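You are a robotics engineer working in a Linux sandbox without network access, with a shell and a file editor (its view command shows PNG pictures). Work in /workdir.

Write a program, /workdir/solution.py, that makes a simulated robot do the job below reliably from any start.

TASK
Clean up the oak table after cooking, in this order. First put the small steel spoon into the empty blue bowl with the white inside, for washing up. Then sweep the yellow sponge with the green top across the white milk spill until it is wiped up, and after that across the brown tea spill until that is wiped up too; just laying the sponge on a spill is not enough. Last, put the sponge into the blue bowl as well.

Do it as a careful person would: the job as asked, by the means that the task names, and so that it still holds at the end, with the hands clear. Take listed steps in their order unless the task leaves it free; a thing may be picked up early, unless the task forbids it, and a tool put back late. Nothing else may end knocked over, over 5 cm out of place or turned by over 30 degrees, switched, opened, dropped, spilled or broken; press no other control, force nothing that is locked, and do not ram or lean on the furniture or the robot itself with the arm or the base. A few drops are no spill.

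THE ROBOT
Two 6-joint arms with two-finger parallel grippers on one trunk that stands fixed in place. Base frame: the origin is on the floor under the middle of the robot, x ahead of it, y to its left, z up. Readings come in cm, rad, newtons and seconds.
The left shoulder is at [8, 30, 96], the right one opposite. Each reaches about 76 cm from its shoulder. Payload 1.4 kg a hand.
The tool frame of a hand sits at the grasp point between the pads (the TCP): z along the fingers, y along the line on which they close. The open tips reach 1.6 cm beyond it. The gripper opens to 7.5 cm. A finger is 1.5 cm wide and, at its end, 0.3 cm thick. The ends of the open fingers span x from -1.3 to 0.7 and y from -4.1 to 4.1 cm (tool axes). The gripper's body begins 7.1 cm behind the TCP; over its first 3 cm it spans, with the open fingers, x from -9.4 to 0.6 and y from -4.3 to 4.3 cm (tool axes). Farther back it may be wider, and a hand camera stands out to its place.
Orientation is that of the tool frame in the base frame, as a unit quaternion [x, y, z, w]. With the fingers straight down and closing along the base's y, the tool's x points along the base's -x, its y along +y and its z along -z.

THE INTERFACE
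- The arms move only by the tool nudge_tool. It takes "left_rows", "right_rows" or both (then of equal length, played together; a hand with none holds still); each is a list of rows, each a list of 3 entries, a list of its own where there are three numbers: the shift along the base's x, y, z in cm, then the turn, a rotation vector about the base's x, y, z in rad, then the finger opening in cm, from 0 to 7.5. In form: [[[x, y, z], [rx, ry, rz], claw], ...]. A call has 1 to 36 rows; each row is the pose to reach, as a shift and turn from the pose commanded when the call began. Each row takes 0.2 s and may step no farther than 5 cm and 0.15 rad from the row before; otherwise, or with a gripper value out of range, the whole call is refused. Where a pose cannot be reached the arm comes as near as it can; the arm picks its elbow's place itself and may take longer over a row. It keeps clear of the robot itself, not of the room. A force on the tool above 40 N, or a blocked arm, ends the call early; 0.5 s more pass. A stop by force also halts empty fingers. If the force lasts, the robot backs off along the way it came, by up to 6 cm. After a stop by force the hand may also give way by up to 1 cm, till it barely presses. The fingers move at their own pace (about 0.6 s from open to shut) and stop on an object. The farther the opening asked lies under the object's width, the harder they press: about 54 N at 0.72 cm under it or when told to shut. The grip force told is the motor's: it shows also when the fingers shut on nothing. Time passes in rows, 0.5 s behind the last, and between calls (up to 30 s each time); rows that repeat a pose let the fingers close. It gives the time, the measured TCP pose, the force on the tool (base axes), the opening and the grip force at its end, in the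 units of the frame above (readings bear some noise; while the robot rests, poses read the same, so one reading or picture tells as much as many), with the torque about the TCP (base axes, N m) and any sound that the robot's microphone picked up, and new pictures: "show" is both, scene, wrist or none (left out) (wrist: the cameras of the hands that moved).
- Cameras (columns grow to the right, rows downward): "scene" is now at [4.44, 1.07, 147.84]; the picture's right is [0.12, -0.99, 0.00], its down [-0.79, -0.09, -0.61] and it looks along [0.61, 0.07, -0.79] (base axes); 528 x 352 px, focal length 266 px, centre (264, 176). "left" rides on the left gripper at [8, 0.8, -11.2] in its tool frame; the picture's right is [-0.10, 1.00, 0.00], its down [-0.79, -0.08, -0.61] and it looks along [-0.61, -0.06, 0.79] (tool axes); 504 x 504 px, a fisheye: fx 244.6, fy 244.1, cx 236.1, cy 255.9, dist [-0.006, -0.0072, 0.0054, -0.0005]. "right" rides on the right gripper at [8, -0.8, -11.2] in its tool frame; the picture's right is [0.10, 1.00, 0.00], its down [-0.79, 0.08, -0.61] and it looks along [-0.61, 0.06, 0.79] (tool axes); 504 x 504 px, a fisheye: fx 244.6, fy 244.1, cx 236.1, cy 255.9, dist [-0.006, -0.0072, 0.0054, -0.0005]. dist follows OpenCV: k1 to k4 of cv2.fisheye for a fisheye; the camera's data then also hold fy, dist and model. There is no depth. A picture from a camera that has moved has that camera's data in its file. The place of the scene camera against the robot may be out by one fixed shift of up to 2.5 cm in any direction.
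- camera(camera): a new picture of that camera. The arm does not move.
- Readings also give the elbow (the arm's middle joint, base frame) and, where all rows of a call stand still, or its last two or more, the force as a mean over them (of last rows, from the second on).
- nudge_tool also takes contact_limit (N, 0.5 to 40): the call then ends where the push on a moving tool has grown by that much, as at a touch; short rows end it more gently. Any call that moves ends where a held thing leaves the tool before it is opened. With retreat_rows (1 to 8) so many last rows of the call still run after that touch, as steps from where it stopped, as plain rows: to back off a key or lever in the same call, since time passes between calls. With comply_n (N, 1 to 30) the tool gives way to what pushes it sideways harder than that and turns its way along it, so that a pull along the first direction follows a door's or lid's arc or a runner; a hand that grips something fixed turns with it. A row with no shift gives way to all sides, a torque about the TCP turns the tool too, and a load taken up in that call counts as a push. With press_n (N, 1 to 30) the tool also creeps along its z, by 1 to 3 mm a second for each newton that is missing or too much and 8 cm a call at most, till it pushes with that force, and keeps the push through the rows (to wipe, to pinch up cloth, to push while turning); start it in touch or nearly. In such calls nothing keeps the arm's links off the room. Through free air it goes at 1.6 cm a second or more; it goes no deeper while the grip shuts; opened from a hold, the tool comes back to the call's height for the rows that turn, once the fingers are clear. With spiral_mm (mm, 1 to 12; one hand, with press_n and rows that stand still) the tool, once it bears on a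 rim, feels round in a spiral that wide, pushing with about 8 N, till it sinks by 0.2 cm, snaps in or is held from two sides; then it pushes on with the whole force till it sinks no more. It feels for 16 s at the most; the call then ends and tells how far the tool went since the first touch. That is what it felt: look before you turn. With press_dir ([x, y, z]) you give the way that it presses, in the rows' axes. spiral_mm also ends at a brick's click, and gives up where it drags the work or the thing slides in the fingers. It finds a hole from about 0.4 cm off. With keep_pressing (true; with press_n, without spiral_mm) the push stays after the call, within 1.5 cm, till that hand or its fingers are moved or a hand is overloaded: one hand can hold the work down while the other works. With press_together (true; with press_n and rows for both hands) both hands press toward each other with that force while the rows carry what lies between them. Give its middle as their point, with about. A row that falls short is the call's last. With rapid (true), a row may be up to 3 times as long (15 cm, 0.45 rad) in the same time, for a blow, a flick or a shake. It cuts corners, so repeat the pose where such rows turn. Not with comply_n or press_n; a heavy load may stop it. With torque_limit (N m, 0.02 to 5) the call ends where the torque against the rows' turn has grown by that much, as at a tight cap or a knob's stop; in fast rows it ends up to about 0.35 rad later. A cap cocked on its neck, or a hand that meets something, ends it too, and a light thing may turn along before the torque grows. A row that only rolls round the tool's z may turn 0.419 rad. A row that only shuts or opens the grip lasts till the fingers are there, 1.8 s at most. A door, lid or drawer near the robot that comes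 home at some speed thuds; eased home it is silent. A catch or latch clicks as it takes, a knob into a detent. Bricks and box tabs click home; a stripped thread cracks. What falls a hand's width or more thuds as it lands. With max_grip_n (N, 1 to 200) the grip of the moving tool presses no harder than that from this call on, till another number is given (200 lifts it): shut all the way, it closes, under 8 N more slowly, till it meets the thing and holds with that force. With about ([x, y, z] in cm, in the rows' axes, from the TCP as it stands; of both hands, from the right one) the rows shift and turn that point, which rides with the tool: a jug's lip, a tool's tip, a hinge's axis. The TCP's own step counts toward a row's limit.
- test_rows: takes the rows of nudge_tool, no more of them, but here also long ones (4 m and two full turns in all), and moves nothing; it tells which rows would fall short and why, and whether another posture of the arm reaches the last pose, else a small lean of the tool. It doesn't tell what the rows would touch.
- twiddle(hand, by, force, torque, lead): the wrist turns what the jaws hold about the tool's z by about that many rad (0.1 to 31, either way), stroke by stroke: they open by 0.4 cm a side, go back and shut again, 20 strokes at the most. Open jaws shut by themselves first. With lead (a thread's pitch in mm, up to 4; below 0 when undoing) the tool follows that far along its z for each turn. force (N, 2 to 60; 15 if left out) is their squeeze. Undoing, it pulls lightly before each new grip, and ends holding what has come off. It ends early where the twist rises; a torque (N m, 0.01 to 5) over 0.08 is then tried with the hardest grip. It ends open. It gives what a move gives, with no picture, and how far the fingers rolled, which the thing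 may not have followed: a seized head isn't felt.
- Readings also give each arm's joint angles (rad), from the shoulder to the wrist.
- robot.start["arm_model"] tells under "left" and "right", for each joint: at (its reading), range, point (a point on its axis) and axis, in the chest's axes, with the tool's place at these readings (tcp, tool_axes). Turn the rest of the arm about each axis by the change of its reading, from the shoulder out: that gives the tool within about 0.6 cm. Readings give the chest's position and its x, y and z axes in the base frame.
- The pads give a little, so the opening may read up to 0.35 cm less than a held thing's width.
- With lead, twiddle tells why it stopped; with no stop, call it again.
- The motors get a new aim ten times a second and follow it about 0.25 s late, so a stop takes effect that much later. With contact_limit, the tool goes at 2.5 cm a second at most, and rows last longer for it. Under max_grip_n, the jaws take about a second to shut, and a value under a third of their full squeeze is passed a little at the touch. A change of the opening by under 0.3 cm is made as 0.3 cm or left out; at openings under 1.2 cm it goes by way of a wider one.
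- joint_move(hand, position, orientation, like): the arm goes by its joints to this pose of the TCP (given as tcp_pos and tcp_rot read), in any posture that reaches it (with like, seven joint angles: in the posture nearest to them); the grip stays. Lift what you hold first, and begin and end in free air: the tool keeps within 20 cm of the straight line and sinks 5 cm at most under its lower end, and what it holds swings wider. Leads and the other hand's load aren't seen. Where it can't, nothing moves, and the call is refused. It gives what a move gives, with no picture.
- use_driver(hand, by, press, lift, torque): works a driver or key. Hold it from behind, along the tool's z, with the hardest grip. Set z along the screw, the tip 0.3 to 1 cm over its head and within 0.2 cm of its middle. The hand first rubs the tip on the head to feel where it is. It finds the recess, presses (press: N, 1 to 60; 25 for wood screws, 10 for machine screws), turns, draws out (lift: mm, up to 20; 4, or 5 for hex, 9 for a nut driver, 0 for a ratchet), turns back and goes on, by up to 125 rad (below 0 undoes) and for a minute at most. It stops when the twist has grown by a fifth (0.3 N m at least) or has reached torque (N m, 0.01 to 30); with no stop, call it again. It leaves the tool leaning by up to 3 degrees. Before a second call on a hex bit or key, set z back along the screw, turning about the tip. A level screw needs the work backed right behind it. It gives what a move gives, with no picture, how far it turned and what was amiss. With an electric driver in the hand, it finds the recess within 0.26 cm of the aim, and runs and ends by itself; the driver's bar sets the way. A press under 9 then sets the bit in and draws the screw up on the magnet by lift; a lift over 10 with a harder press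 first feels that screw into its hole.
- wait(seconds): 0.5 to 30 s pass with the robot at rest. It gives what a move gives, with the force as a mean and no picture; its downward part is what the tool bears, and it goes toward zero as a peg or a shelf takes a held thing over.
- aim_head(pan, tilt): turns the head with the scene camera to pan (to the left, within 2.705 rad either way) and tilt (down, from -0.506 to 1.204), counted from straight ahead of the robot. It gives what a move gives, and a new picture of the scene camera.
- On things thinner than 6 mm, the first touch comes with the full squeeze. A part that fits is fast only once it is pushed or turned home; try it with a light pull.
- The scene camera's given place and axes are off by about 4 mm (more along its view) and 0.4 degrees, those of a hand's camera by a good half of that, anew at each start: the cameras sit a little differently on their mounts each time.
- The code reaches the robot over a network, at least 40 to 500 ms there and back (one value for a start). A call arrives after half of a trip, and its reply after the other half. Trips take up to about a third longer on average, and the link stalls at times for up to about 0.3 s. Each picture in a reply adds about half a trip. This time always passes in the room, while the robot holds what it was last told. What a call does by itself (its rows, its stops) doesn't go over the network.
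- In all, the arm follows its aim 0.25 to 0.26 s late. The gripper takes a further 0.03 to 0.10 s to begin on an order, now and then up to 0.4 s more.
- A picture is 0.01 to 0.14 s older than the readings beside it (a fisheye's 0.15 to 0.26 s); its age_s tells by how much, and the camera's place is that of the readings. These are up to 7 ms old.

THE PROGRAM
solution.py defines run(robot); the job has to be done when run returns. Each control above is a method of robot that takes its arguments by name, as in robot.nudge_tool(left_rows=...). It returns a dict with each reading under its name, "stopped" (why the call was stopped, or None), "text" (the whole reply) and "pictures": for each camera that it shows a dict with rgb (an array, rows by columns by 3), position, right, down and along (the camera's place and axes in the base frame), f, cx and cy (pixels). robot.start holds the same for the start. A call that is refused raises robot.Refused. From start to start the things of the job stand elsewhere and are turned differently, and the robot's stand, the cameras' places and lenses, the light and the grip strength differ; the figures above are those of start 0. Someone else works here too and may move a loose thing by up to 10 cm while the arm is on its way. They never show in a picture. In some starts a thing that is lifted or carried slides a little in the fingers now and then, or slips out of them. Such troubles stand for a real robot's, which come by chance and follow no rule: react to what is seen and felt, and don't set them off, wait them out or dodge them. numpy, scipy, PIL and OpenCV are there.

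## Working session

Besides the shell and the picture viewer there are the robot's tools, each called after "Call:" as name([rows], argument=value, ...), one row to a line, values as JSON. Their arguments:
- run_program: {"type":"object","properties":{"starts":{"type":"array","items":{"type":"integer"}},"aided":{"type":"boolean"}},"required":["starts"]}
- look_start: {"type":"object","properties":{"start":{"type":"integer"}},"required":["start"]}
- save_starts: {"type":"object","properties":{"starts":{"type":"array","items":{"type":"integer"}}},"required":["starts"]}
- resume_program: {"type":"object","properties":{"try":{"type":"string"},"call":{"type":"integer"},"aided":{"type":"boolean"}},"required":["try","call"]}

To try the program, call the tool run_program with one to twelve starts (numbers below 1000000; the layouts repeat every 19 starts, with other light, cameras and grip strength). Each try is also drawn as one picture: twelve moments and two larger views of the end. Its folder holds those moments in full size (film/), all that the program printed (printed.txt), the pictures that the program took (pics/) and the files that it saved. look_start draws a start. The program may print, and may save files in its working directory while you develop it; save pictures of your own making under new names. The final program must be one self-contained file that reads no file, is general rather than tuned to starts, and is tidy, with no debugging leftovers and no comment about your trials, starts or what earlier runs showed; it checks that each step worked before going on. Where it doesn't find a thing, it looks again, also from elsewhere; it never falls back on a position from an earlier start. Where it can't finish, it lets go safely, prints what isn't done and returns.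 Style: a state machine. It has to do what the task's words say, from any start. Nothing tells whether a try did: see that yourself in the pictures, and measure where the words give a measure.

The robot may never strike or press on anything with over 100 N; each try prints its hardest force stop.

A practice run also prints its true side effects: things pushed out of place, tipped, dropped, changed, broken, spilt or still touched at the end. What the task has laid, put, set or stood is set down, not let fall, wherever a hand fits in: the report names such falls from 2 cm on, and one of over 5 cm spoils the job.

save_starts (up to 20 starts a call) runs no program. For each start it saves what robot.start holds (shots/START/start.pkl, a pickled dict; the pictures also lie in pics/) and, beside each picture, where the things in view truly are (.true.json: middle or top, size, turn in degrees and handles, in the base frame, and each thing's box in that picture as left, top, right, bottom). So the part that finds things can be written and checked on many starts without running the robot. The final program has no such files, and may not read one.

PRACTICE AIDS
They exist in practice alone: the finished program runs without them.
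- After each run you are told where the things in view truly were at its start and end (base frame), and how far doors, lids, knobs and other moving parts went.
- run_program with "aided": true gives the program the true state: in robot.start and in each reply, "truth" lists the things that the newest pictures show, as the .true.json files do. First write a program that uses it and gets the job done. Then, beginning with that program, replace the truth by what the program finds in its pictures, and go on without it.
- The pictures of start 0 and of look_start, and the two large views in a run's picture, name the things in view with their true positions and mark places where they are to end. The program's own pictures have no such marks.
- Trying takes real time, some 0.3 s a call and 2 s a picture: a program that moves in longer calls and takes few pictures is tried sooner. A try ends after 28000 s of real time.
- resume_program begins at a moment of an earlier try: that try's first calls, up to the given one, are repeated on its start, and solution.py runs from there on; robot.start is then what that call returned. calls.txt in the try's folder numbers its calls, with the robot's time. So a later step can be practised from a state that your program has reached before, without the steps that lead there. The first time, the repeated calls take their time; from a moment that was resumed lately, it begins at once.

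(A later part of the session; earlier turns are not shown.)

View /workdir/runs/046_start112/film.png

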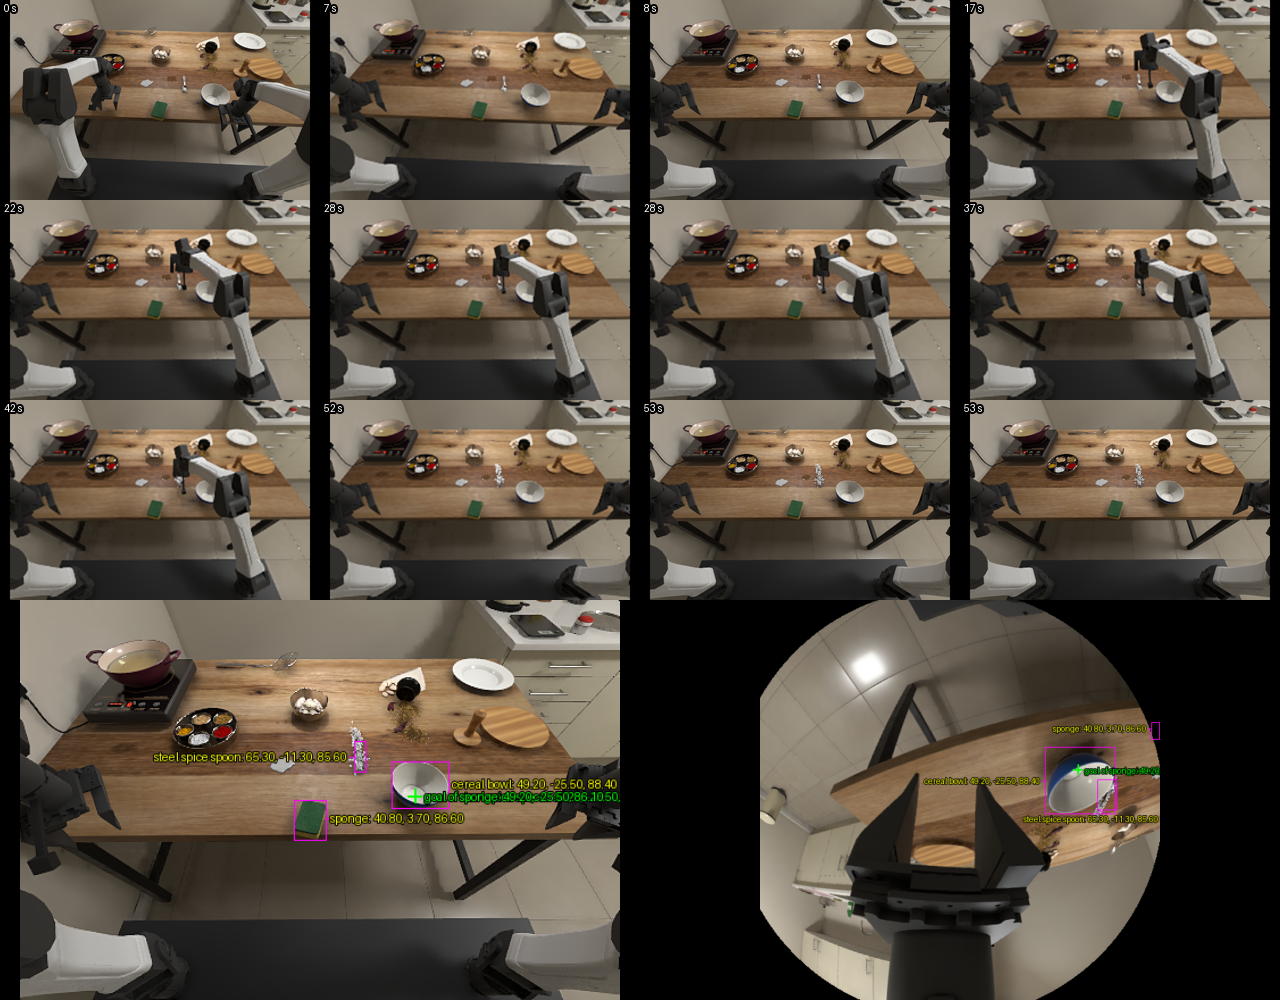

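```bash
cd /workdir; sed -n 1,520p solution.py
```

```text
"""Clean up the table: spoon into the bowl, wipe up the milk, then the tea, sponge into the bowl.

A state machine. SURVEY looks at the table with both hands parked and picks the next open step;
the other states each do one move of that step, check it, and lead back to SURVEY.
Lengths are in cm and angles in rad, in the base frame. A hand pose is (x, y, z, heading, lean):
the fingers close level, across the heading, and lean from straight down toward the heading.
"""
from collections import Counter
from contextlib import suppress
from dataclasses import dataclass, replace
from enum import Enum, auto

import cv2
import numpy as np
from scipy.ndimage import gaussian_filter1d, map_coordinates
from scipy.optimize import least_squares
from scipy.spatial import ConvexHull, QhullError
from scipy.spatial.transform import Rotation

STEPS = {"spoon": "put the spoon into the bowl", "milk": "wipe up the milk",
         "tea": "wipe up the tea", "sponge": "put the sponge into the bowl"}
SPILLS = ("milk", "tea")
HEAD_POSES = ((0.0, 0.95), (0.0, 0.8), (0.35, 0.9), (-0.35, 0.9), (0.0, 1.15))

TABLE = 85.0                            # nominal height of the top; touch and sight refine it
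ZONE = ((20.0, 80.0), (-58.0, 50.0))    # x and y range that the hands can work in
BOWL_RADIUS, BOWL_HEIGHT = 7.4, 6.8
SPONGE_LENGTH, SPONGE_WIDTH, SPONGE_HEIGHT = 9.0, 6.0, 3.2
SPONGE_PAD = 0.7                        # thickness of the green top
SPOON_LENGTH = 14.0
HANDLE, SPOON_ENDS = 2.3, (-4.6, 4.6)   # places to grip the spoon, from its middle
OAK = (0.26, 0.33)                      # log of red over green, and of green over blue
OPEN = 7.5                              # widest opening of the fingers
TIPS = 1.6                              # height of the TCP when the finger tips touch the table
CRUISE, CARRY = 15.0, 2.5               # heights over the table: of an empty hand, of what is carried
MAX_LEAN = 0.79                         # beyond this the hand's camera comes too near the table
STROKE, LANES = 9, (-1.0, -3.4, 1.4)    # a wipe goes this far to each side of a spill, and so far ahead of it
CREEP = 2.2                             # how far the soft joints let a pressing hand slide ahead
WIPE_FORCE = 3
HOPELESS = -0.2                         # the ease below which a pose is not tried
GENTLE_GRIP, SPONGE_GRIP, FULL_GRIP = 3, 8, 200
FINGER_BALLS = np.array([[-0.3, 0.1, 0.9, 0.7], [-1.2, 0.5, -2.5, 1.4], [-0.8, 1.3, -5.8, 1.4],
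                         [-4.5, 1.3, -6.2, 1.4], [-8, 1.3, -7, 1.4]])
BODY_BALLS = np.array([[-1, 3, -8.5, 1.5], [-8, 3, -8.5, 1.5]])
CAMERA_BALLS = np.array([[4, 0, -11, 2], [8, 0, -11.2, 2.8]])
FINGER_EDGE = np.linspace([-0.9, 0, 1.1], [-2.7, 0, -1.2], 12)      # a pad's far edge, in the tool frame
MOUNT_ERRORS = np.linspace(-0.9, 0.9, 46)                           # how far sideways a hand's camera may be out
UP = np.array([0.0, 0.0, 1.0])
FAILED_FITS = (ValueError, IndexError, QhullError)      # what a fit raises when it has too little to go by


class Setback(Exception):
    """A move did not work out: make the hands safe and look again."""


class Stuck(Exception):
    """The job cannot be carried on."""


@dataclass
class Thing:
    """Where something lies: its middle on the table top, and the way its length (a spoon's handle) points."""
    at: np.ndarray
    yaw: float = 0.0
    on_side: bool = False
    in_bowl: bool = False


# ---------------------------------------------------------------- geometry

def wrap(angle):
    return (angle + np.pi) % (2 * np.pi) - np.pi


def bearing(angle):
    """Level unit vectors at these angles from the base's x."""
    angle = np.asarray(angle, float)
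    return np.stack([np.cos(angle), np.sin(angle), np.zeros_like(angle)], -1)


def azimuth(vector):
    return np.arctan2(vector[..., 1], vector[..., 0])


def apart(a, b):
    """Level distance."""
    return np.linalg.norm((a - b)[..., :2], axis=-1)


def on_table(x, y):
    return np.array([x, y, TABLE])


def ring(radius, count):
    return radius * bearing(np.arange(count) * 2 * np.pi / count)


def laid_out(points, at, yaw):
    """Points of a thing's own frame, for the thing at these places and yaws: shape (..., points, 3)."""
    along, across = bearing(yaw)[..., None, :], bearing(yaw + np.pi / 2)[..., None, :]
    return at[..., None, :] + points[:, :1] * along + points[:, 1:2] * across + points[:, 2:] * UP


def rounded_box(length, width, heights, corner):
    """Points whose hull is an upright box with rounded corners."""
    angles = (np.arange(4)[:, None] + np.linspace(0, 1, 5)).ravel() * np.pi / 2
    signs = np.repeat([[1, 1, 0], [-1, 1, 0], [-1, -1, 0], [1, -1, 0]], 5, axis=0)
    outline = signs * [length / 2 - corner, width / 2 - corner, 0] + corner * bearing(angles)
    return np.vstack([outline + height * UP for height in heights])


def spoon_shapes():
    """Points whose hulls are the spoon's head, heaped with salt, and its handle."""
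    oval = ring(1.0, 24)
    oval = np.sign(oval) * np.abs(oval) ** 0.75 * [2.25, 1.67, 0]
    layers = (0.37, 0.2), (1.0, 0.9), (0.3, 1.65)
    head = np.vstack([oval * share + [-4.75, 0, height] for share, height in layers])
    side = np.array([[-2.7, 0.32, 1.27], [2.4, 0.69, 0.8], [6.3, 0.79, 0.23], [7, 0.45, 0.23]])
    return head, np.vstack([side, side * [1, -1, 1]])


# ---------------------------------------------------------------- pictures

class View:
    """One picture with its camera. A hand camera's view also has the hand's place and axes."""

    def __init__(self, picture, tcp=None, tool=None):
        self.rgb = picture["rgb"].astype(np.float32)
        self.position = np.array(picture["position"], float)
        self.axes = np.array([picture["right"], picture["down"], picture["along"]], float)
        self.focal = np.array([picture["f"], picture.get("fy", picture["f"])])
        self.centre = np.array([picture["cx"], picture["cy"]]) - 0.5
        self.tcp, self.tool = tcp, tool
        self.angles = np.linspace(0, 1.35, 400)
        if picture.get("model") == "fisheye":
            self.radii = self.angles * np.polyval([*picture["dist"][::-1], 1], self.angles ** 2)
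        else:
            self.radii = np.tan(self.angles)
        rows, columns = np.indices(self.rgb.shape[:2])
        self.rays = self.rays_at(np.stack([columns, rows], -1))
        self.clear = np.ones(rows.shape, bool) if tcp is None else self.past_the_hand()
        self.balance()

    def balance(self):
        """Take out the colour cast, with the table's oak as the known colour."""
        colours, spots = Colours(self.rgb), self.hit(self.rays, TABLE)
        oak = self.clear & (colours.bright > 4) & (apart(spots, on_table(55, 0)) < 25)
        oak &= (np.abs(colours.red - OAK[0]) < 0.2) & (np.abs(colours.yellow - OAK[1]) < 0.2)
        if oak.sum() > 2000:
            cast = np.median(colours.red[oak]) - OAK[0], 0, OAK[1] - np.median(colours.yellow[oak])
            self.rgb *= np.exp(-np.array(cast, np.float32))

    def project(self, points):
        local = (points - self.position) @ self.axes.T
        off_axis = np.linalg.norm(local[..., :2], axis=-1) + 1e-9
        radius = np.interp(np.arctan2(off_axis, local[..., 2]), self.angles, self.radii)
        return self.centre + self.focal * local[..., :2] * (radius / off_axis)[..., None]

    def rays_at(self, pixels):
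        offset = (pixels - self.centre) / self.focal
        radius = np.linalg.norm(offset, axis=-1, keepdims=True) + 1e-9
        angle = np.interp(radius, self.radii, self.angles)
        return np.concatenate([offset / radius * np.sin(angle), np.cos(angle)], -1) @ self.axes

    def hit(self, rays, height):
        """Where rays meet the level plane at this height."""
        return self.position + rays * (height - self.position[2]) / np.minimum(rays[..., 2:], -0.02)

    def past_the_hand(self):
        """The pixels inside the lens's circle that the open fingers and the gripper leave free."""
        rays, eye = self.rays @ self.tool, (self.position - self.tcp) @ self.tool
        level = eye + rays * (1.8 - eye[2]) / np.maximum(rays[..., 2:], 0.02)
        between = (np.abs(level[..., 1]) < 3.2) & (level[..., 0] > -9)
        return ((level[..., 0] > 1.0) | between) & (self.rays @ self.axes[2] > np.cos(1.02))

    def finger_edges(self, opening):
        """How well the fingers' inner edges fit the picture, for each of the camera's mount errors."""
        sides = np.array([[-1], [1]])
        edges = FINGER_EDGE + np.multiply.outer(sides * opening / 2 - MOUNT_ERRORS, [0, 1, 0])[..., None, :]
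        columns, rows = np.moveaxis(self.project(self.tcp + edges @ self.tool.T), -1, 0)
        shades = map_coordinates(self.rgb.mean(-1), [rows, columns], order=1)
        return gaussian_filter1d((sides * np.gradient(shades, axis=1).mean(-1)).sum(0), 2)


class Colours:
    """Colour maps that shade changes little: log ratios of the channels."""

    def __init__(self, rgb):
        logs = np.log(np.maximum(rgb, 0) + 5)
        self.red = logs[..., 0] - logs[..., 1]
        self.yellow = logs[..., 1] - logs[..., 2]
        self.white = logs.min(-1)
        self.bright = logs.max(-1)
        self.tint = np.abs(self.red - 0.05) + np.abs(self.yellow - 0.1)


class TopView(Colours):
    """A picture redrawn from straight above, true to scale at one height."""

    def __init__(self, view, height, zone=ZONE, step=0.25):
        self.corner, self.step = np.array([zone[0][0], zone[1][0]]), step
        x, y = np.meshgrid(np.arange(*zone[0], step), np.arange(*zone[1], step), indexing="ij")
        self.points = np.stack([x, y, np.full_like(x, TABLE)], -1)
        u, v = np.moveaxis(view.project(self.points + (height - TABLE) * UP).astype(np.float32), -1, 0)
        self.seen = cv2.remap(view.clear.astype(np.uint8), u, v, cv2.INTER_NEAREST) > 0
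        rgb = cv2.remap(cv2.GaussianBlur(view.rgb, (0, 0), 0.7), u, v, cv2.INTER_LINEAR)
        rgb[~self.seen] = np.median(rgb[self.seen], axis=0) if self.seen.any() else 0
        super().__init__(rgb)

    def sample(self, values, points, order=0):
        """The map's values at these points; beyond its border, masks are false and the rest goes on unchanged."""
        cells = np.moveaxis((points[..., :2] - self.corner) / self.step, -1, 0)
        return map_coordinates(values, cells, order=order, mode="constant" if values.dtype == bool else "nearest")

    def smooth(self, values, sigma):
        return cv2.GaussianBlur(values.astype(np.float32), (0, 0), sigma / self.step)

    def wood(self):
        """Cells with the colour of the table top."""
        warm = self.seen & (self.tint > 0.3) & (self.red > 0.15)
        like = self.seen & (self.tint > 0.17)
        for values, spread in ((self.red, 0.22), (self.yellow, 0.3), (self.bright, 0.7)):
            like &= np.abs(values - np.median(values[warm] if warm.any() else values)) < spread
        return like


def around(at, half):
    return (at[0] - half, at[0] + half), (at[1] - half, at[1] + half)


@dataclass
class Fit:
    """A thing fitted to a picture, with the hand's true tilt and rise against its readings."""
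    thing: Thing
    tilt: float = 0.0
    rise: float = 0.0
    misfit: float = 0.0
    cost: float = 0.0


def fit_outlines(view, outlines, guess):
    """Fit a thing to outlines: pairs of (rays through the outline, points of each convex part within it)."""
    pivot = view.position if view.tcp is None else view.tcp
    loose = np.array([30, 30, 3] + ([0.005, 0.005, 1.0] if view.tcp is None else [0.06, 0.06, 0.6]))
    start = np.array([guess.at[0], guess.at[1], guess.yaw, 0, 0, 0])
    ahead = outlines[0][0].mean(0)
    frame = Rotation.align_vectors([UP], [ahead])[0]

    def flat(rays):
        rays = frame.apply(rays)
        return view.focal[0] * rays[:, :2] / np.maximum(rays[:, 2:], 1e-3)

    def gaps(p):
        turn = Rotation.from_rotvec([p[3], p[4], 0])
        eye = pivot + turn.apply(view.position - pivot) + p[5] * UP

        def outside(pixels, part):
            rays = turn.inv().apply(laid_out(part, on_table(p[0], p[1]), p[2]) - eye)
            sides = ConvexHull(flat(rays), qhull_options="QJ").equations
            return (pixels @ sides[:, :2].T + sides[:, 2]).max(1)

        return np.concatenate([np.min([outside(pixels, part) for part in parts], 0) for pixels, parts in seen])

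    def residuals(p, scale):
        gap = gaps(p)
        robust = np.sign(gap) * scale * np.sqrt(np.log1p((gap / scale) ** 2))
        return np.concatenate([robust * np.sqrt(20 / len(gap)), (p - start) / loose])

    seen = [(flat(rays), parts) for rays, parts in outlines]
    best = start
    for scale in (20.0, 2.0):
        best = least_squares(residuals, best, args=(scale,), x_scale=[1, 1, 0.1, 0.05, 0.05, 0.5],
                             method="lm", max_nfev=300).x
    return Fit(replace(guess, at=on_table(best[0], best[1]), yaw=best[2]), np.hypot(*best[3:5]), best[5],
               np.percentile(np.abs(gaps(best)), 70), (residuals(best, 2.0) ** 2).sum())


def outline_rays(view, mask, window):
    """Rays through the border of a mask's large parts, except where they run out of the window."""
    fine = cv2.resize(mask.astype(np.float32), None, fx=3, fy=3, interpolation=cv2.INTER_LINEAR)
    contours, _ = cv2.findContours((fine > 0.5).astype(np.uint8), cv2.RETR_EXTERNAL, cv2.CHAIN_APPROX_NONE)
    if not contours:
        return np.zeros((0, 3))
    longest = max(len(contour) for contour in contours)
    pixels = (np.vstack([contour for contour in contours if len(contour) > 0.25 * longest])[:, 0] - 1) / 3
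    free = cv2.erode(window.astype(np.uint8), np.ones((5, 5), np.uint8), borderValue=0)
    columns, rows = np.clip(pixels, 0, None).astype(int).T
    pixels = pixels[free[rows, columns] > 0]
    return view.rays_at(pixels[::max(1, len(pixels) // 120)])


def find_sponge(view, bowl=None):
    """The yellow and green blob of a sponge's size, fitted lying flat or on its side."""
    rgb = cv2.GaussianBlur(view.rgb, (0, 0), 0.7)
    colours = Colours(rgb)
    spots = view.hit(view.rays, TABLE + SPONGE_HEIGHT)
    area = ((spots - view.position) ** 2).sum(-1) / view.focal.prod()
    inside = view.clear & (colours.bright > 2.9)
    for axis, (low, high) in enumerate(ZONE):
        inside &= (spots[..., axis] > low - 10) & (spots[..., axis] < high)
    green = inside & (colours.red < -0.02) & (colours.yellow - colours.red > 0.16)
    both = green | inside & (colours.yellow - colours.red > 0.4)
    both = cv2.morphologyEx(both.astype(np.uint8), cv2.MORPH_OPEN, np.ones((3, 3), np.uint8))
    count, labels = cv2.connectedComponents(both)
    deep_green = green & (colours.red < -0.06) & (colours.yellow - colours.red > 0.25)
    sizes, greens = (np.bincount(labels.ravel(), (area * mask).ravel(), count) for mask in (both, deep_green))
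    greens[(sizes < 10) | (sizes > 130)] = 0
    if greens.max() < 0.6:
        return None
    whole = labels == greens.argmax()
    green &= whole
    if bowl is not None and apart(view.hit(view.rays[whole].mean(0), TABLE + BOWL_HEIGHT), bowl.at) < 5.5:
        return Fit(Thing(bowl.at, in_bowl=True))

    def guess(mask):
        (x, y), (a, b), angle = cv2.minAreaRect(spots[mask][:, :2].astype(np.float32))
        return Thing(on_table(x, y), np.radians(angle) + (np.pi / 2 if b > a else 0))

    outline = outline_rays(view, whole, view.clear)
    if len(outline) < 20:
        return None
    box = rounded_box(SPONGE_LENGTH, SPONGE_WIDTH, (0, SPONGE_HEIGHT), 0.6)
    flat = (outline, [box])
    fits = []
    green_faces_us = green.sum() > 0.3 * whole.sum()
    upended = green_faces_us and view.tcp is None and view.rays[green, 2].mean() < view.rays[whole, 2].mean() - 0.001
    if green_faces_us and not upended:
        pad = rounded_box(SPONGE_LENGTH, SPONGE_WIDTH, (SPONGE_HEIGHT - SPONGE_PAD, SPONGE_HEIGHT), 0.6)
        fits.append(fit_outlines(view, [flat, (outline_rays(view, green, view.clear), [pad])], guess(green)))
    if not fits or fits[0].misfit > 2.0:
        upright = (outline, [box[:, [0, 2, 1]] + [0, -SPONGE_HEIGHT / 2, SPONGE_WIDTH / 2]])
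        for turn in np.arange(4) * np.pi / 4:
            first = replace(guess(whole), yaw=guess(whole).yaw + turn)
            fits.append(fit_outlines(view, [upright], replace(first, on_side=True)))
            fits += [] if upended else [fit_outlines(view, [flat], first)]
    best = min(fits, key=lambda fit: fit.misfit)
    return best if best.misfit < 4.0 else None


def find_bowl(view, zone=ZONE, least=0.4):
    """The white disc of the rim's size with some blue at its border."""
    spokes = ring(1.0, 48)

    def best_disc(height):
        top = TopView(view, TABLE + height, zone)
        white = top.smooth(top.white - 2 * np.minimum(top.tint, 0.4), 0.25)
        centres = top.points[::2, ::2].reshape(-1, 1, 3)
        inner, rim, outer = (top.sample(white, centres + (BOWL_RADIUS + d) * spokes) for d in (-0.9, -0.2, 0.9))
        scores = np.clip(np.maximum(inner, rim) - outer, 0, 0.6).mean(1) / 0.6
        return scores.max(), centres[scores.argmax(), 0], height, top

    doubts = (0,) if view.tcp is None else (-1.2, 0, 1.2, 2.4)
    score, centre, height, top = max((best_disc(BOWL_HEIGHT + doubt) for doubt in doubts), key=lambda disc: disc[0])
    if score < least:
        return None
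    border = centre + np.vstack([ring(radius, 90) for radius in np.arange(6.5, 11, 0.25)])
    if view.tcp is None and (top.sample(top.red + top.yellow, border) < 0.12).sum() < 5:
        return None
    radii = np.arange(-1.4, 1.4, 0.05) + BOWL_RADIUS
    points = centre + height * UP + radii[:, None, None] * spokes
    pixels = view.project(points)[..., ::-1]
    whiteness = Colours(cv2.GaussianBlur(view.rgb, (0, 0), 0.8))
    profile = map_coordinates(np.exp(whiteness.white), np.moveaxis(pixels, -1, 0), order=1, mode="nearest")
    steps = profile[:-4] - profile[4:]
    edge = points[steps.argmax(0) + 2, np.arange(len(spokes))]
    beyond = profile[np.minimum(steps.argmax(0) + 8, len(radii) - 1), np.arange(len(spokes))]
    rays = (edge - view.position)[profile.max(0) > 1.4 * beyond]
    if len(rays) < 16:
        return None
    rays /= np.linalg.norm(rays, axis=1, keepdims=True)
    return fit_outlines(view, [(rays, [ring(BOWL_RADIUS, 72) + BOWL_HEIGHT * UP])], Thing(centre))


def off_bowl(eye, rays, bowl):
    """How far rays from the eye pass outside the bowl, taken as half a ball; below 0 they meet it."""
    rays, middle = rays / np.linalg.norm(rays, axis=-1, keepdims=True), bowl.at + BOWL_HEIGHT * UP
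    to_rim = (middle[2] - eye[2]) / np.minimum(rays[..., 2], -0.02)
    nearest = eye + rays * np.maximum(rays @ (middle - eye), to_rim)[..., None]
    return np.linalg.norm(nearest - middle, axis=-1) - BOWL_RADIUS


def shows_bowl(view, bowl):
    """Whether a view from very near has no wood where the bowl should be, and no blue or white just beyond it."""
    colours, outside = Colours(cv2.GaussianBlur(view.rgb, (0, 0), 1.0)), off_bowl(view.position, view.rays, bowl)
    inside, beyond = outside < -1.2, view.clear & (outside > 1.5) & (outside < 5)
    wood = (colours.red > 0.18) & (np.abs(colours.yellow - colours.red - 0.07) < 0.2) & (colours.bright > 3.3)
    white = (colours.tint < 0.15) & (colours.bright > np.percentile(colours.bright[inside], 80) - 0.3)
    blue = colours.red + colours.yellow < -0.5
    return (wood & inside).sum() + ((blue | white) & beyond).sum() < 0.15 * inside.sum()


def find_spoon(view, zone=ZONE, bowl=None, least=0.51, in_shade=False):
    """The grey streak with a wide head that has wood on both sides; in the bowl's shade, both may be dark."""
    top = TopView(view, TABLE + 0.7, zone, 0.2)
    tint, wood = top.smooth(np.minimum(top.tint, 0.6), 0.15), top.smooth(top.wood(), 0.3) > 0.4
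    unlike = top.smooth(top.white, 0.3) < np.median(top.white) - 0.5
    if bowl is not None:
        shaded = in_shade & (apart(top.points, bowl.at) < BOWL_RADIUS + 6)
        unlike = unlike & ~shaded | (off_bowl(view.position, top.points - view.position, bowl) < 0.5)
        wood |= shaded
    tint[unlike] = 0.6
    stations = np.linspace(0.5 - SPOON_LENGTH / 2, SPOON_LENGTH / 2 - 0.5, 14)
    head = (stations > -6.2) & (stations < -3)
    body, flank = np.where(head, 0.9, 0.1), np.where(stations < -2, 2.7, 1.5)
    probes = np.stack([np.stack([stations, side, 0 * side], -1)
                       for side in (-flank, -body, 0 * body, body, flank)]).reshape(-1, 3)

    def best_of(centres, yaws, order):
        scores = []
        for yaw in yaws:
            points = laid_out(probes, centres, yaw).reshape(len(centres), 5, -1, 3)
            values = top.sample(tint, points, order)
            contrast = np.minimum(values[:, 0], values[:, 4]) - values[:, 1:4].mean(1)
            free = top.sample(wood, points[:, ::4]).mean(2).min(1)
            scores.append(np.tanh(contrast / 0.25).mean(1) * np.minimum(free / 0.6, 1) ** 2)
        turn, place = np.unravel_index(np.argmax(scores), np.shape(scores))
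        return Thing(centres[place], yaws[turn]), scores[turn][place]

    greyer = top.smooth(tint, 1.2) - tint > 0.04
    centres = top.points[::2, ::2][greyer[::2, ::2]]
    if not len(centres):
        return None
    spoon, _ = best_of(centres, np.radians(np.arange(0, 360, 5)), 0)
    nudges = np.stack(np.meshgrid(np.arange(-12, 13) * 0.1, np.arange(-5, 6) * 0.1, [0.0]), -1).reshape(-1, 3)
    spoon, score = best_of(laid_out(nudges, spoon.at, spoon.yaw), spoon.yaw + np.radians(np.arange(-5, 6)), 1)
    if score < least:
        return None
    if view.tcp is None:
        return Fit(spoon)
    return outline_spoon(view, spoon, bowl) or (Fit(spoon) if score > 0.7 else None)


def outline_spoon(view, line, bowl):
    """Fit the spoon to the grey along this line of a close view; ever purer grey, where the wood has a sheen."""
    spots = view.hit(view.rays, TABLE + 0.7) - line.at
    along, across = (np.abs(spots @ bearing(line.yaw + turn)) for turn in (0, np.pi / 2))
    near = view.clear & (along < 16) & (across < 2.6)
    if bowl is not None:
        near &= off_bowl(view.position, view.rays, bowl) > 0.3
    tint = Colours(cv2.GaussianBlur(view.rgb, (0, 0), 0.8)).tint
    tint /= np.percentile(tint[near], 75)
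    wood = cv2.erode((near & (tint > 0.7)).astype(np.uint8), np.ones((3, 3), np.uint8)) > 0
    if wood.sum() < 100:
        return None
    brinks = ConvexHull(spots[wood][:, :2], qhull_options="QJ").equations
    near[near] = (spots[near][:, :2] @ brinks[:, :2].T + brinks[:, 2]).max(1) < 0
    guesses = [Thing(line.at + shift * bearing(line.yaw), line.yaw + turn)
               for turn in (0, np.pi) for shift in (0, -3, 3)]
    fits = []
    for limit in (0.55, 0.42, 0.3):
        grey = cv2.morphologyEx((near & (tint < limit)).astype(np.uint8), cv2.MORPH_CLOSE, np.ones((5, 5), np.uint8))
        count, labels = cv2.connectedComponents(grey)
        on_axis = np.bincount(labels[(labels > 0) & (along < 6) & (across < 0.5)], minlength=count)
        outline = outline_rays(view, on_axis[labels] > 15, near)
        if len(outline) >= 20:
            fits += [fit_outlines(view, [(outline, spoon_shapes())], guess) for guess in guesses]
        if any(fit.misfit < 1.3 for fit in fits):
            break
    return min((fit for fit in fits if fit.misfit < 5), key=lambda fit: fit.cost, default=None)


def bowl_shades(view, bowl):
    """The pattern of light and dark inside the bowl's rim."""
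    top = TopView(view, TABLE + BOWL_HEIGHT, around(bowl.at, 10))
    inside = np.vstack([ring(radius, int(10 * radius)) for radius in np.arange(0.5, BOWL_RADIUS - 1, 0.5)])
    shades = top.sample(top.smooth(top.white, 0.2), bowl.at + inside, order=1)
    return shades - np.median(shades)


def find_front_edge(top):
    """The table's near edge, x = a + b y: the longest line with the bright top beyond it."""
    y = np.arange(-40.0, 40.0)
    lines = np.stack(np.meshgrid(np.arange(ZONE[0][0] + 1, 55, 0.25), np.arange(-0.3, 0.3, 0.01)), -1).reshape(-1, 2)
    points = np.stack(np.broadcast_arrays(lines[:, :1] + lines[:, 1:] * y, y), -1)
    step = top.sample(top.bright, points + [0.6, 0]) - top.sample(top.bright, points - [0.6, 0])
    return lines[np.clip(step, 0, 0.7).mean(1).argmax()]


@dataclass
class Spill:
    """A puddle: the middle of what is left of it, the table cells that it covered, and its contrast at first."""
    name: str
    at: np.ndarray
    cells: np.ndarray
    depth: float = 1.0
    left: tuple = ()            # what remained after each wipe

    @property
    def gone(self):
        """Whether nothing is left, or only a faint mark that another wipe did not change."""
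        before, now = (1.0, 1.0, *self.left)[-2:]
        return now < 0.3 or before - 0.1 < now < 0.55

    def contrast(self, top):
        """How much each of its cells differs from the wood around, toward the liquid's colour."""
        tone = top.smooth(-top.red if self.name == "milk" else top.yellow, 0.3)
        return top.sample(tone, self.cells) - np.median(top.sample(tone, self.cells.mean(0) + ring(5.0, 36)))

    def check(self, top):
        """Note how strongly its worst patch still shows after a wipe, and where."""
        shares = self.contrast(top) / self.depth
        self.left += (shares.max(),)
        self.at = self.cells[shares >= min(shares.max(), 0.3)].mean(0)


def find_spill(top, name, taken):
    """The patch with the tone of milk or tea that has plain wood all around it, away from taken places."""
    border, disc = ring(4.8, 24), np.vstack([ring(0.7, 4), ring(1.4, 8), ring(2.0, 12)])

    def against_wood(centres, offsets):
        return [top.sample(tone, centres + offsets) - np.median(top.sample(tone, centres + border), -1, keepdims=True)
                for tone in (top.red, top.yellow, top.bright)]

    def likeness(centres, offsets):
        """How much points look like the liquid, and how much like a glint that hides its colour."""
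        redder, yellower, brighter = against_wood(centres, offsets)
        if name == "milk":
            return np.clip(np.minimum(-(redder + yellower) / 0.2 - 1, brighter / 0.1 + 1.5), 0, 1), 0 * brighter
        misses = (redder - 0.07) / 0.055, (yellower - 0.19) / 0.095, (brighter + 0.24) / 0.12
        brown = np.clip((top.sample(top.red, centres + offsets) - OAK[0]) / 0.08, 0, 1)
```

```bash
cd /workdir; sed -n 520,980p solution.py
```

```text
        brown = np.clip((top.sample(top.red, centres + offsets) - OAK[0]) / 0.08, 0, 1)
        glint = np.clip(np.minimum(brighter, -redder - yellower) / 0.15, 0, 1)
        return brown * np.exp(-sum(miss ** 2 for miss in misses)), glint

    centres = top.points[::2, ::2].reshape(-1, 1, 3)
    usable = top.sample(top.wood(), centres + border).mean(1) > 0.6
    for place, radius in taken:
        usable &= apart(centres[:, 0], place) > radius
    centres = centres[usable]
    if not len(centres):
        return None
    redder, yellower, brighter = against_wood(centres, border)
    plain = (np.abs(redder) + np.abs(yellower) < 0.15) & (np.abs(brighter) < 0.2)
    liquid, glint = likeness(centres, disc)
    scores = liquid.mean(1) / np.maximum(1 - glint.mean(1), 0.5) * plain.mean(1) ** 2
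    centre = centres[scores.argmax(), 0]
    if scores.max() < (0.6 if name == "milk" else 0.26):
        return None
    offsets = top.points[apart(top.points, centre) < 4.2] - centre
    cells = centre + offsets[np.maximum(*likeness(centre, offsets)) > 0.3]
    spill = Spill(name, cells.mean(0), cells)
    return replace(spill, depth=np.percentile(spill.contrast(top), 90))


# ---------------------------------------------------------------- arms

def hand_poses(at, heading, lean):
    at, heading, lean = np.broadcast_arrays(at, np.asarray(heading)[..., None], np.asarray(lean)[..., None])
    return np.concatenate([at, heading[..., :1], lean[..., :1]], -1)


def raised(poses, height):
    return poses + np.multiply.outer(height, [0, 0, 1, 0, 0])


def tool_axes(poses):
    """The tool's axes, as columns."""
    ahead, across = bearing(poses[..., 3]), bearing(poses[..., 3] + np.pi / 2)
    cos, sin = np.cos(poses[..., 4:]), np.sin(poses[..., 4:])
    return np.stack([-cos * ahead - sin * UP, across, sin * ahead - cos * UP], -1)


def hand_balls(opening):
    """Balls (x, y, z, radius) in the tool frame that stand for the fingers, the gripper and its camera."""
    half = np.vstack([FINGER_BALLS + [0, opening / 2, 0, 0], BODY_BALLS])
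    return np.vstack([half, half * [1, -1, 1, 1], CAMERA_BALLS])


def gaps_to(obstacle, poses, balls):
    """How far each ball is beside and above an obstacle: an upright cylinder (middle, radius, height)."""
    middle, radius, height = obstacle
    centres = poses[..., None, :3] + balls[:, :3] @ np.swapaxes(tool_axes(poses), -1, -2)
    return apart(centres, middle) - radius - balls[:, 3], centres[..., 2] - TABLE - height - balls[:, 3]


def room(poses, obstacles, balls):
    """The narrowest gap between the balls and the obstacles, at each pose."""
    gaps = [np.maximum(*gaps_to(obstacle, poses, balls)).min(-1) for obstacle in obstacles]
    return np.min([np.full(poses.shape[:-1], np.inf), *gaps], axis=0)


def roominess(poses, obstacles, balls):
    """The room, on the scale of ease: 1 for ample."""
    return np.interp(room(poses, obstacles, balls), [-10, 0, 1.2, 2.8], [-4, HOPELESS, 0.1, 1])


class Link:
    """The robot, with its latest readings."""

    def __init__(self, robot):
        self.robot, self.readings = robot, dict(robot.start)

    def call(self, control, **arguments):
        try:
            reply = getattr(self.robot, control)(**arguments)
        except self.robot.Refused as refusal:
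            raise Setback(f"{control} was refused: {refusal}") from refusal
        self.readings.update(reply)
        return reply


class Arm:
    """One arm: what it can reach, and its moves. All moves aim from the measured pose, since the joints are soft."""

    UPPER, FORE, WRIST, TCP = 26.4, 25.2, 7.37, np.array([4.3, 0, 16.7])

    def __init__(self, link, side):
        self.link, self.side = link, side
        sign = 1 if side == "left" else -1
        self.base = np.array([6.0, 30.0 * sign, 96.0])
        self.rest = np.array([28.0, 45.0 * sign, TABLE + 18, 0.5 * sign, 0.3])
        self.opening = OPEN
        self.hold = None
        self.climb = 0.0            # the sum of all rises that were asked for
        self.sag = 0.0              # how much lower the hand is than it reads, by sight and touch
        self.edge_votes = -10 * MOUNT_ERRORS ** 2

    def reading(self, name):
        return np.array(self.link.readings[f"{self.side}_{name}"], float)

    @property
    def axes(self):
        return Rotation.from_quat(self.reading("tcp_rot")).as_matrix()

    @property
    def pose(self):
        heading = azimuth(self.axes[:, 1]) - np.pi / 2
        fingers = self.axes[:, 2]
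        lean = np.arctan2(fingers @ bearing(heading), -fingers[2])
        return hand_poses(self.reading("tcp_pos") - self.sag * UP, heading, lean)

    def slack(self, poses):
        """How far poses are from the arm's limits: below 0 out of reach, from 1 on comfortable."""
        axes = tool_axes(poses)
        wrist = poses[..., :3] + self.sag * UP - axes @ self.TCP - self.base
        out = bearing(azimuth(wrist))
        drop = np.arctan2(axes[..., 2, 2], (axes[..., 2] * out).sum(-1))
        far, high = apart(wrist, 0) - 2 - self.WRIST * np.cos(drop), wrist[..., 2] - self.WRIST * np.sin(drop)
        span = np.hypot(far, high)
        bend = np.arccos(np.clip((span ** 2 - self.UPPER ** 2 - self.FORE ** 2) / (2 * self.UPPER * self.FORE), -1, 1))
        fore = np.arctan2(high, far) - np.arctan2(self.UPPER * np.sin(bend), self.FORE + self.UPPER * np.cos(bend))
        hinge = np.cos(drop)[..., None] * UP - np.sin(drop)[..., None] * out
        roll = np.arctan2((hinge * axes[..., 1]).sum(-1), -(hinge * axes[..., 0]).sum(-1))
        return np.min([(self.UPPER + self.FORE - 1.4 - span) / 3.5, (span - 15) / 4,
                       (1.5 - np.abs(fore - drop - 0.24)) / 0.3, (2.0 - np.abs(roll)) / 0.3], axis=0)

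    def ease(self, poses, obstacles, balls):
        """The slack, or the room to the obstacles where that is tighter; 1 at most."""
        return np.minimum(self.slack(poses), roominess(poses, obstacles, balls))

    def within_reach(self, poses):
        """The poses, drawn toward the shoulder as far as is needed."""
        inward = hand_poses(bearing(azimuth(self.base - poses[..., :3])), 0.0, 0.0)
        drawn = poses + np.multiply.outer(np.arange(0, 20, 0.25), inward)
        first = (self.slack(drawn) >= 0).argmax(0)
        return poses + 0.25 * first[..., None] * inward

    def unwound(self, poses):
        """The poses with their headings counted from the arm's own line, so that no turn goes round the back."""
        out = azimuth(poses[..., :3] - self.base)
        return hand_poses(poses[..., :3], out + wrap(poses[..., 3] - out), poses[..., 4])

    def route(self, goal, obstacles, height):
        """Poses up, round the shoulder at this height or as much higher as the obstacles ask, and down."""
        def polar(pose):
            offset = pose[:3] - self.base
            return np.array([apart(offset, 0), azimuth(offset), wrap(pose[3] - azimuth(offset)), pose[4]])

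        start = self.pose
        radius, angle, turn, lean = np.linspace(polar(start), polar(goal), 80).T
        level = self.base * [1, 1, 0] + radius[:, None] * bearing(angle) + height * UP
        path = hand_poses(level, angle + turn, lean)
        balls = hand_balls(self.opening) if self.hold is None else self.hold.balls()
        for _ in range(2):
            path = self.within_reach(path)
            lift = np.zeros(len(path))
            for obstacle in obstacles:
                beside, above = gaps_to(obstacle, path, balls)
                lift = np.maximum(lift, np.where(beside < 4, 3.0 - above, 0).max(-1))
            path = raised(path, (lift - 1.5 * apart(path[:, None], path)).max(1))
        path[:, 2] = np.maximum(path[:, 2], np.maximum(start[2] - apart(path, start), goal[2] - apart(path, goal)))
        path = self.unwound(np.vstack([start, path, goal]))
        return self.within_reach(np.vstack([np.linspace(*path[:2], 10), path[2:-2], np.linspace(*path[-2:], 10)]))

    def top_pace(self, poses):
        """The longest row that is safe here: with the arm stretched, the joints' friction reads as a great force."""
        return 0.6 + 3 * np.maximum(self.slack(poses), 0)

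    def play(self, rows, **options):
        """Run rows, and make sure that nothing stopped them and that what was held still is."""
        reply = self.link.call("nudge_tool", **{f"{self.side}_rows": rows}, **options)
        self.climb += rows[-1][0][2]
        if self.hold is not None and not self.hold.is_firm():
            name, self.hold = self.hold.name, None
            raise Setback(f"the {name} slipped out of the {self.side} hand")
        if reply["stopped"]:
            raise Setback(f"the {self.side} hand was stopped: {reply['stopped']}")

    def follow(self, path, step, rest=1):
        """Go along poses at this many cm a row."""
        path = self.unwound(np.vstack([self.pose, path]))
        steps, pace = np.diff(path, axis=0), np.minimum(step, self.top_pace(path[1:]))
        rows = np.maximum(np.linalg.norm(steps[:, :3], axis=1) / pace, np.linalg.norm(steps[:, 3:], axis=1) / 0.1)
        rows = np.concatenate([[0], np.cumsum(rows + 1e-6)])
        marks = np.r_[np.linspace(0, rows[-1], int(rows[-1]) + 2)[1:], [rows[-1]] * rest]
        poses = np.stack([np.interp(marks, rows, column) for column in path.T], -1)
        for part in np.array_split(poses, 1 + len(poses) // 34):
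            shifts = part[:, :3] - self.pose[:3]
            turns = Rotation.from_matrix(tool_axes(part) @ self.axes.T).as_rotvec()
            lead = [[(shifts[0] / 2).tolist(), (turns[0] / 2).tolist(), self.opening]]
            lead *= bool(np.linalg.norm(shifts[0]) > 4.5 or np.linalg.norm(turns[0]) > 0.14)
            self.play(lead + [[shift.tolist(), turn.tolist(), self.opening] for shift, turn in zip(shifts, turns)])

    def travel(self, goal, obstacles=(), height=TABLE + CRUISE):
        """Go to a pose: low and slowly with a load, above all that stands on the table without."""
        if self.hold is None:
            self.follow(self.route(goal, obstacles, height), 3.5)
        else:
            self.follow(self.route(goal, obstacles, TABLE + self.hold.height + CARRY), 2.5)
        self.settle(goal, 1.2)

    def settle(self, goal, tolerance, weights=(1, 1, 1), tries=3):
        """Aim again until the error, weighted along the heading, across it and upward, is small."""
        goal = self.within_reach(goal)
        for _ in range(tries):
            error = Rotation.from_rotvec(-goal[3] * UP).apply(self.pose[:3] - goal[:3])
            if np.linalg.norm(error * weights) < tolerance:
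                return
            self.follow(goal, 2.0)

    def descend(self, goal, tolerance):
        """Go down in short steps, keeping to the line above the goal; tells whether the way was free."""
        height, lag = self.pose[2] - goal[2], self.pose[2] - self.climb
        for above in np.linspace(height, 0, 2 + int(max(height, 0) / 2))[1:]:
            self.follow(self.within_reach(raised(goal, above)), 1.0, rest=0)
            self.settle(raised(goal, above), tolerance, (0.4, 1, 0), tries=2)
            if self.pose[2] - self.climb > lag + 2.5:
                return False
        return True

    def lift(self, height):
        """Rise, straight up where the arm reaches; the command's first centimetre only unloads the joints."""
        goal = self.pose[2] + height
        for extra in (0.7, 0.2, 0.2, 0.2):
            left = goal - self.pose[2]
            if left < min(0.8, height / 3):
                return
            top = self.within_reach(raised(self.pose, left + extra))
            shift = top[:3] - self.pose[:3]
            rows = min(36, 2 + int(np.linalg.norm(shift) / min(1.8, self.top_pace(top))))
            self.play([[part.tolist(), [0, 0, 0], self.opening] for part in np.linspace(0, shift, rows + 1)[1:]])

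    def step_aside(self, obstacles):
        """Draw what is held along the table and out from under a rim, so that it can rise."""
        shifts = np.vstack([np.zeros(3), *(ring(far, 12) for far in np.arange(1.0, 6.0))])
        poses = self.pose + hand_poses(shifts, 0.0, 0.0)
        gaps = np.minimum(room(poses, obstacles, self.hold.balls()), 2.0)
        best = (gaps - 0.2 * apart(shifts, 0) + np.minimum(self.slack(poses), 0)).argmax()
        if best > 0:
            self.follow(self.within_reach(raised(poses[best], 0.5)), 1.0)

    def stay(self, rows):
        return [[[0, 0, 0], [0, 0, 0], self.opening]] * rows

    def touch_down(self, force):
        self.play(self.stay(8), press_n=force, press_dir=[0, 0, -1])

    def learn_sag(self, more):
        self.sag = float(np.clip(self.sag + more, -1.2, 2.8))

    def set_fingers(self, opening, force=FULL_GRIP):
        self.opening = opening
        rows = self.stay(5 if force == FULL_GRIP else 12)
        self.link.call("nudge_tool", **{f"{self.side}_rows": rows}, max_grip_n=force)

    def keep_off_brink(self, outward):
        """Roll and shift the hand a little, so that the finger on this side cannot hook under the table's edge."""
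        ahead, across = bearing(self.pose[3]), bearing(self.pose[3] + np.pi / 2)
        side = np.clip(1.5 * outward @ across, -1, 1)
        self.play([[(-0.7 * side * share * across).tolist(), (0.15 * side * share * ahead).tolist(), self.opening]
                   for share in (0.5, 1, 1)])

    def look(self):
        """A view from the hand, with the camera's place set right by where it sees the fingers."""
        picture = self.link.call("camera", camera=self.side)["pictures"][self.side]
        picture = {**picture, "position": np.array(picture["position"]) - self.sag * UP}
        view = View(picture, self.pose[:3], self.axes)
        if self.hold is None:
            self.edge_votes += view.finger_edges(self.reading("opening"))
        view.position += MOUNT_ERRORS[self.edge_votes.argmax()] * self.axes[:, 1]
        return view


@dataclass
class Hold:
    """A way to hold the spoon or the sponge: from above and behind, across its width."""
    name: str
    arm: Arm
    turn: float         # from the thing's yaw to the hand's heading
    lean: float
    on_side: bool = False
    along: float = 0.0  # how far from its middle, toward its yaw, it is gripped
    skew: float = 0.0   # how far the closing fingers turn it

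    @property
    def ahead(self):
        """How far the thing's middle lies ahead of the TCP."""
        return -self.along * np.cos(self.turn) + (3.2 * self.lean ** 2 if self.name == "sponge" else 0)

    @property
    def height(self):
        """How far its underside lies below the TCP."""
        return TIPS if self.name == "spoon" else TIPS + 0.6

    @property
    def width(self):
        """The opening while it is held."""
        if self.name == "spoon":
            return 3.2 if self.along < 0 else 1.2
        return 2.4 if self.on_side else 4.5

    @property
    def spread(self):
        """The opening that takes it in and lets it go."""
        return self.width + 3.3 if self.name == "spoon" else OPEN

    @property
    def strain(self):
        """How much less sure it is than a straight hold at the usual place."""
        return self.skew ** 2 + 0.3 * (self.along not in (0.0, HANDLE)) + 3 * max(0.0, self.lean - MAX_LEAN)

    def is_firm(self):
        return self.arm.reading("opening") > (0.05 if self.name == "spoon" else 0.25 * self.width)

    def poses(self, at, yaw, dip=0.0):
        """Hand poses that have the middle of its underside at these places, its yaw end dipped by this angle."""
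        heading, dip = np.asarray(yaw + self.turn), dip * np.cos(self.turn)
        forward, up = bearing(heading), UP
        forward, up = np.cos(dip) * forward - np.sin(dip) * up, np.sin(dip) * forward + np.cos(dip) * up
        return hand_poses(at - self.ahead * forward + self.height * up, heading, self.lean - dip)

    def grasp(self, at, yaw):
        """Hand poses that take hold of it where it lies."""
        return self.poses(at, yaw) + [0, 0, 0, self.skew, 0]

    def balls(self):
        """The hand's balls, with those of the held thing."""
        half = SPOON_LENGTH / 2 - 1 if self.name == "spoon" else SPONGE_LENGTH / 2 - 1
        sides = (0.0,) if self.name == "spoon" else (-2.0, 2.0)
        points = np.array([[x, y, 1.0] for x in np.linspace(-half, half, 5) for y in sides])
        pose = self.poses(np.zeros(3), 0.0)
        load = (points - pose[:3]) @ tool_axes(pose)
        return np.vstack([hand_balls(self.width + 1), np.c_[load, np.full(len(load), 1.2)]])


@dataclass
class Rake(Hold):
    """A way to pull the spoon's handle aside with the tips of the shut fingers."""
    pull: float = 0.0   # from its yaw to the way it is pulled
    spread = strain = 0.0

    def grasp(self, at, yaw):
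        """Hand poses that have the tips beside the handle."""
        heading, tips = yaw + self.turn, at + self.along * bearing(yaw) - 2.0 * bearing(yaw + self.pull)
        return hand_poses(tips + TIPS * (UP - np.sin(self.lean) * bearing(heading)), heading, self.lean)


# ---------------------------------------------------------------- what is known, and plans

class Table:
    """What is known of the table. The scene camera's sights are corrected by how the hand cameras' differ."""

    def __init__(self):
        self.sighted = {}           # things by name, as the last survey saw them
        self.close = {}             # things that a hand camera has seen since
        self.spills = {}
        self.offsets = []
        self.top = self.edge = None
        self.empty_bowl = None      # its shades, before anything was lifted

    @property
    def drift(self):
        return np.median(self.offsets, axis=0) if self.offsets else np.zeros(3)

    def place(self, name):
        if name in self.close:
            return self.close[name]
        return replace(self.sighted[name], at=self.sighted[name].at + self.drift)

    def calibrate(self, name):
        offset = self.close[name].at - self.sighted[name].at
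        if apart(offset, self.drift) < 5:
            self.offsets.append(offset)

    def lies_out(self, name):
        return name in self.sighted and not self.sighted[name].in_bowl

    def obstacles(self, *left_out):
        """Upright cylinders (middle, radius, height) for the things that a hand must not meet."""
        found = []
        if "bowl" in self.sighted and "bowl" not in left_out:
            bowl = self.place("bowl").at
            found.append((bowl, BOWL_RADIUS, BOWL_HEIGHT))
            if "spoon" in self.sighted and not self.lies_out("spoon"):
                found.append((bowl + BOWL_RADIUS * bearing(self.sighted["spoon"].yaw), 2.0, BOWL_HEIGHT + 2))
        if self.lies_out("sponge") and "sponge" not in left_out:
            sponge = self.place("sponge")
            height = SPONGE_WIDTH if sponge.on_side else SPONGE_HEIGHT
            found += [(sponge.at + end * bearing(sponge.yaw), 3.4, height) for end in (-2, 2)]
        return found

    def inside_edge(self, points):
        """How far points, as the scene camera has them, lie in from the table's front edge."""
        return points[..., 0] - self.edge[0] - self.edge[1] * points[..., 1]

    def free_spots(self, name):
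        """Places between the hands for the thing: on bare wood, well in from the edge, hiding no spill."""
        radius = (SPOON_LENGTH if name == "spoon" else SPONGE_LENGTH) / 2 + 2
        bare = self.top.wood() | (apart(self.top.points, self.sighted[name].at) < radius)
        spots = self.top.points[::8, ::8].reshape(-1, 3)
        probes = np.vstack([ring(radius * share, 16) for share in (0.3, 0.65, 1.0)])
        free = self.top.sample(bare, spots[:, None] + probes).mean(1) > 0.9
        free &= self.inside_edge(spots) > radius + 1
        free &= (np.abs(spots[:, 1]) < 27) & (spots[:, 0] < 60)
        for spill in self.spills.values():
            free &= spill.gone | (apart(spots, spill.cells.mean(0) - [3, 0, 0]) > radius + 6)
        return spots[free] + self.drift


@dataclass
class Plan:
    """The hand poses that do a step with some hold, and how easy they are to reach."""
    ease: float
    poses: np.ndarray


class Planner:
    """Chooses hands, holds and poses. Ease is 1 for what is comfortable, and below 0 for what falls short."""

    YAWS = np.radians(np.arange(0, 360, 10))
    LEANS = np.linspace(0, MAX_LEAN, 10)

    def __init__(self, arms, table):
        self.arms, self.table = arms, table
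        self.failed = []            # holds that did not work out on the present step

    def holds(self, name, leans=LEANS):
        """Each hand from either end, at each lean."""
        along = HANDLE if name == "spoon" else 0.0
        return [Hold(name, arm, turn, lean, self.table.place(name).on_side, along)
                for arm in self.arms for turn in (0.0, np.pi) for lean in leans]

    def awkward_holds(self, name):
        """Holds that are good only to fetch a thing that lies badly: askew, or at one end."""
        skews = (0.0, -0.3, 0.3, -0.55, 0.55) if name == "spoon" else (0.0, -0.15, 0.15)
        holds = self.holds(name)
        for hold in self.holds(name, (0.0, 0.3, 0.55, MAX_LEAN, MAX_LEAN + 0.06)):
            holds += [replace(hold, along=end) for end in (SPOON_ENDS if name == "spoon" else [-np.cos(hold.turn)])]
        return [replace(hold, skew=skew) for hold in holds for skew in skews]

    def rakes(self):
        """Ways to pull the spoon's handle away from the bowl, if it lies right beside that."""
        spoon, bowl = self.table.place("spoon"), self.table.place("bowl")
        if apart(spoon.at, bowl.at) > BOWL_RADIUS + 4:
            return []
        pull = np.copysign(1.85, (spoon.at - bowl.at) @ bearing(spoon.yaw + np.pi / 2))
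        return [Rake("spoon", arm, turn, lean, along=along, pull=pull)
                for arm in self.arms for turn in self.YAWS[::2] for lean in self.LEANS[1::2] for along in (3.5, 5.0)]

    def grasp_ease(self, hold, at, yaw):
        poses = hold.grasp(at, yaw)
        ease = hold.arm.ease(poses, self.table.obstacles(hold.name), hand_balls(hold.spread))
        return np.minimum(ease, hold.arm.slack(raised(poses, 4)) + 0.2)

    def approach_ease(self, hold):
        """The ease of taking the thing up from where it lies, with the way down to it."""
        thing = self.table.place(hold.name)
        way = hold.arm.within_reach(raised(hold.grasp(thing.at, thing.yaw), np.arange(2, 9, 2)))
        roomy = roominess(way, self.table.obstacles(hold.name), hand_balls(hold.spread)).min()
        return min(roomy, self.grasp_ease(hold, thing.at, thing.yaw))
```

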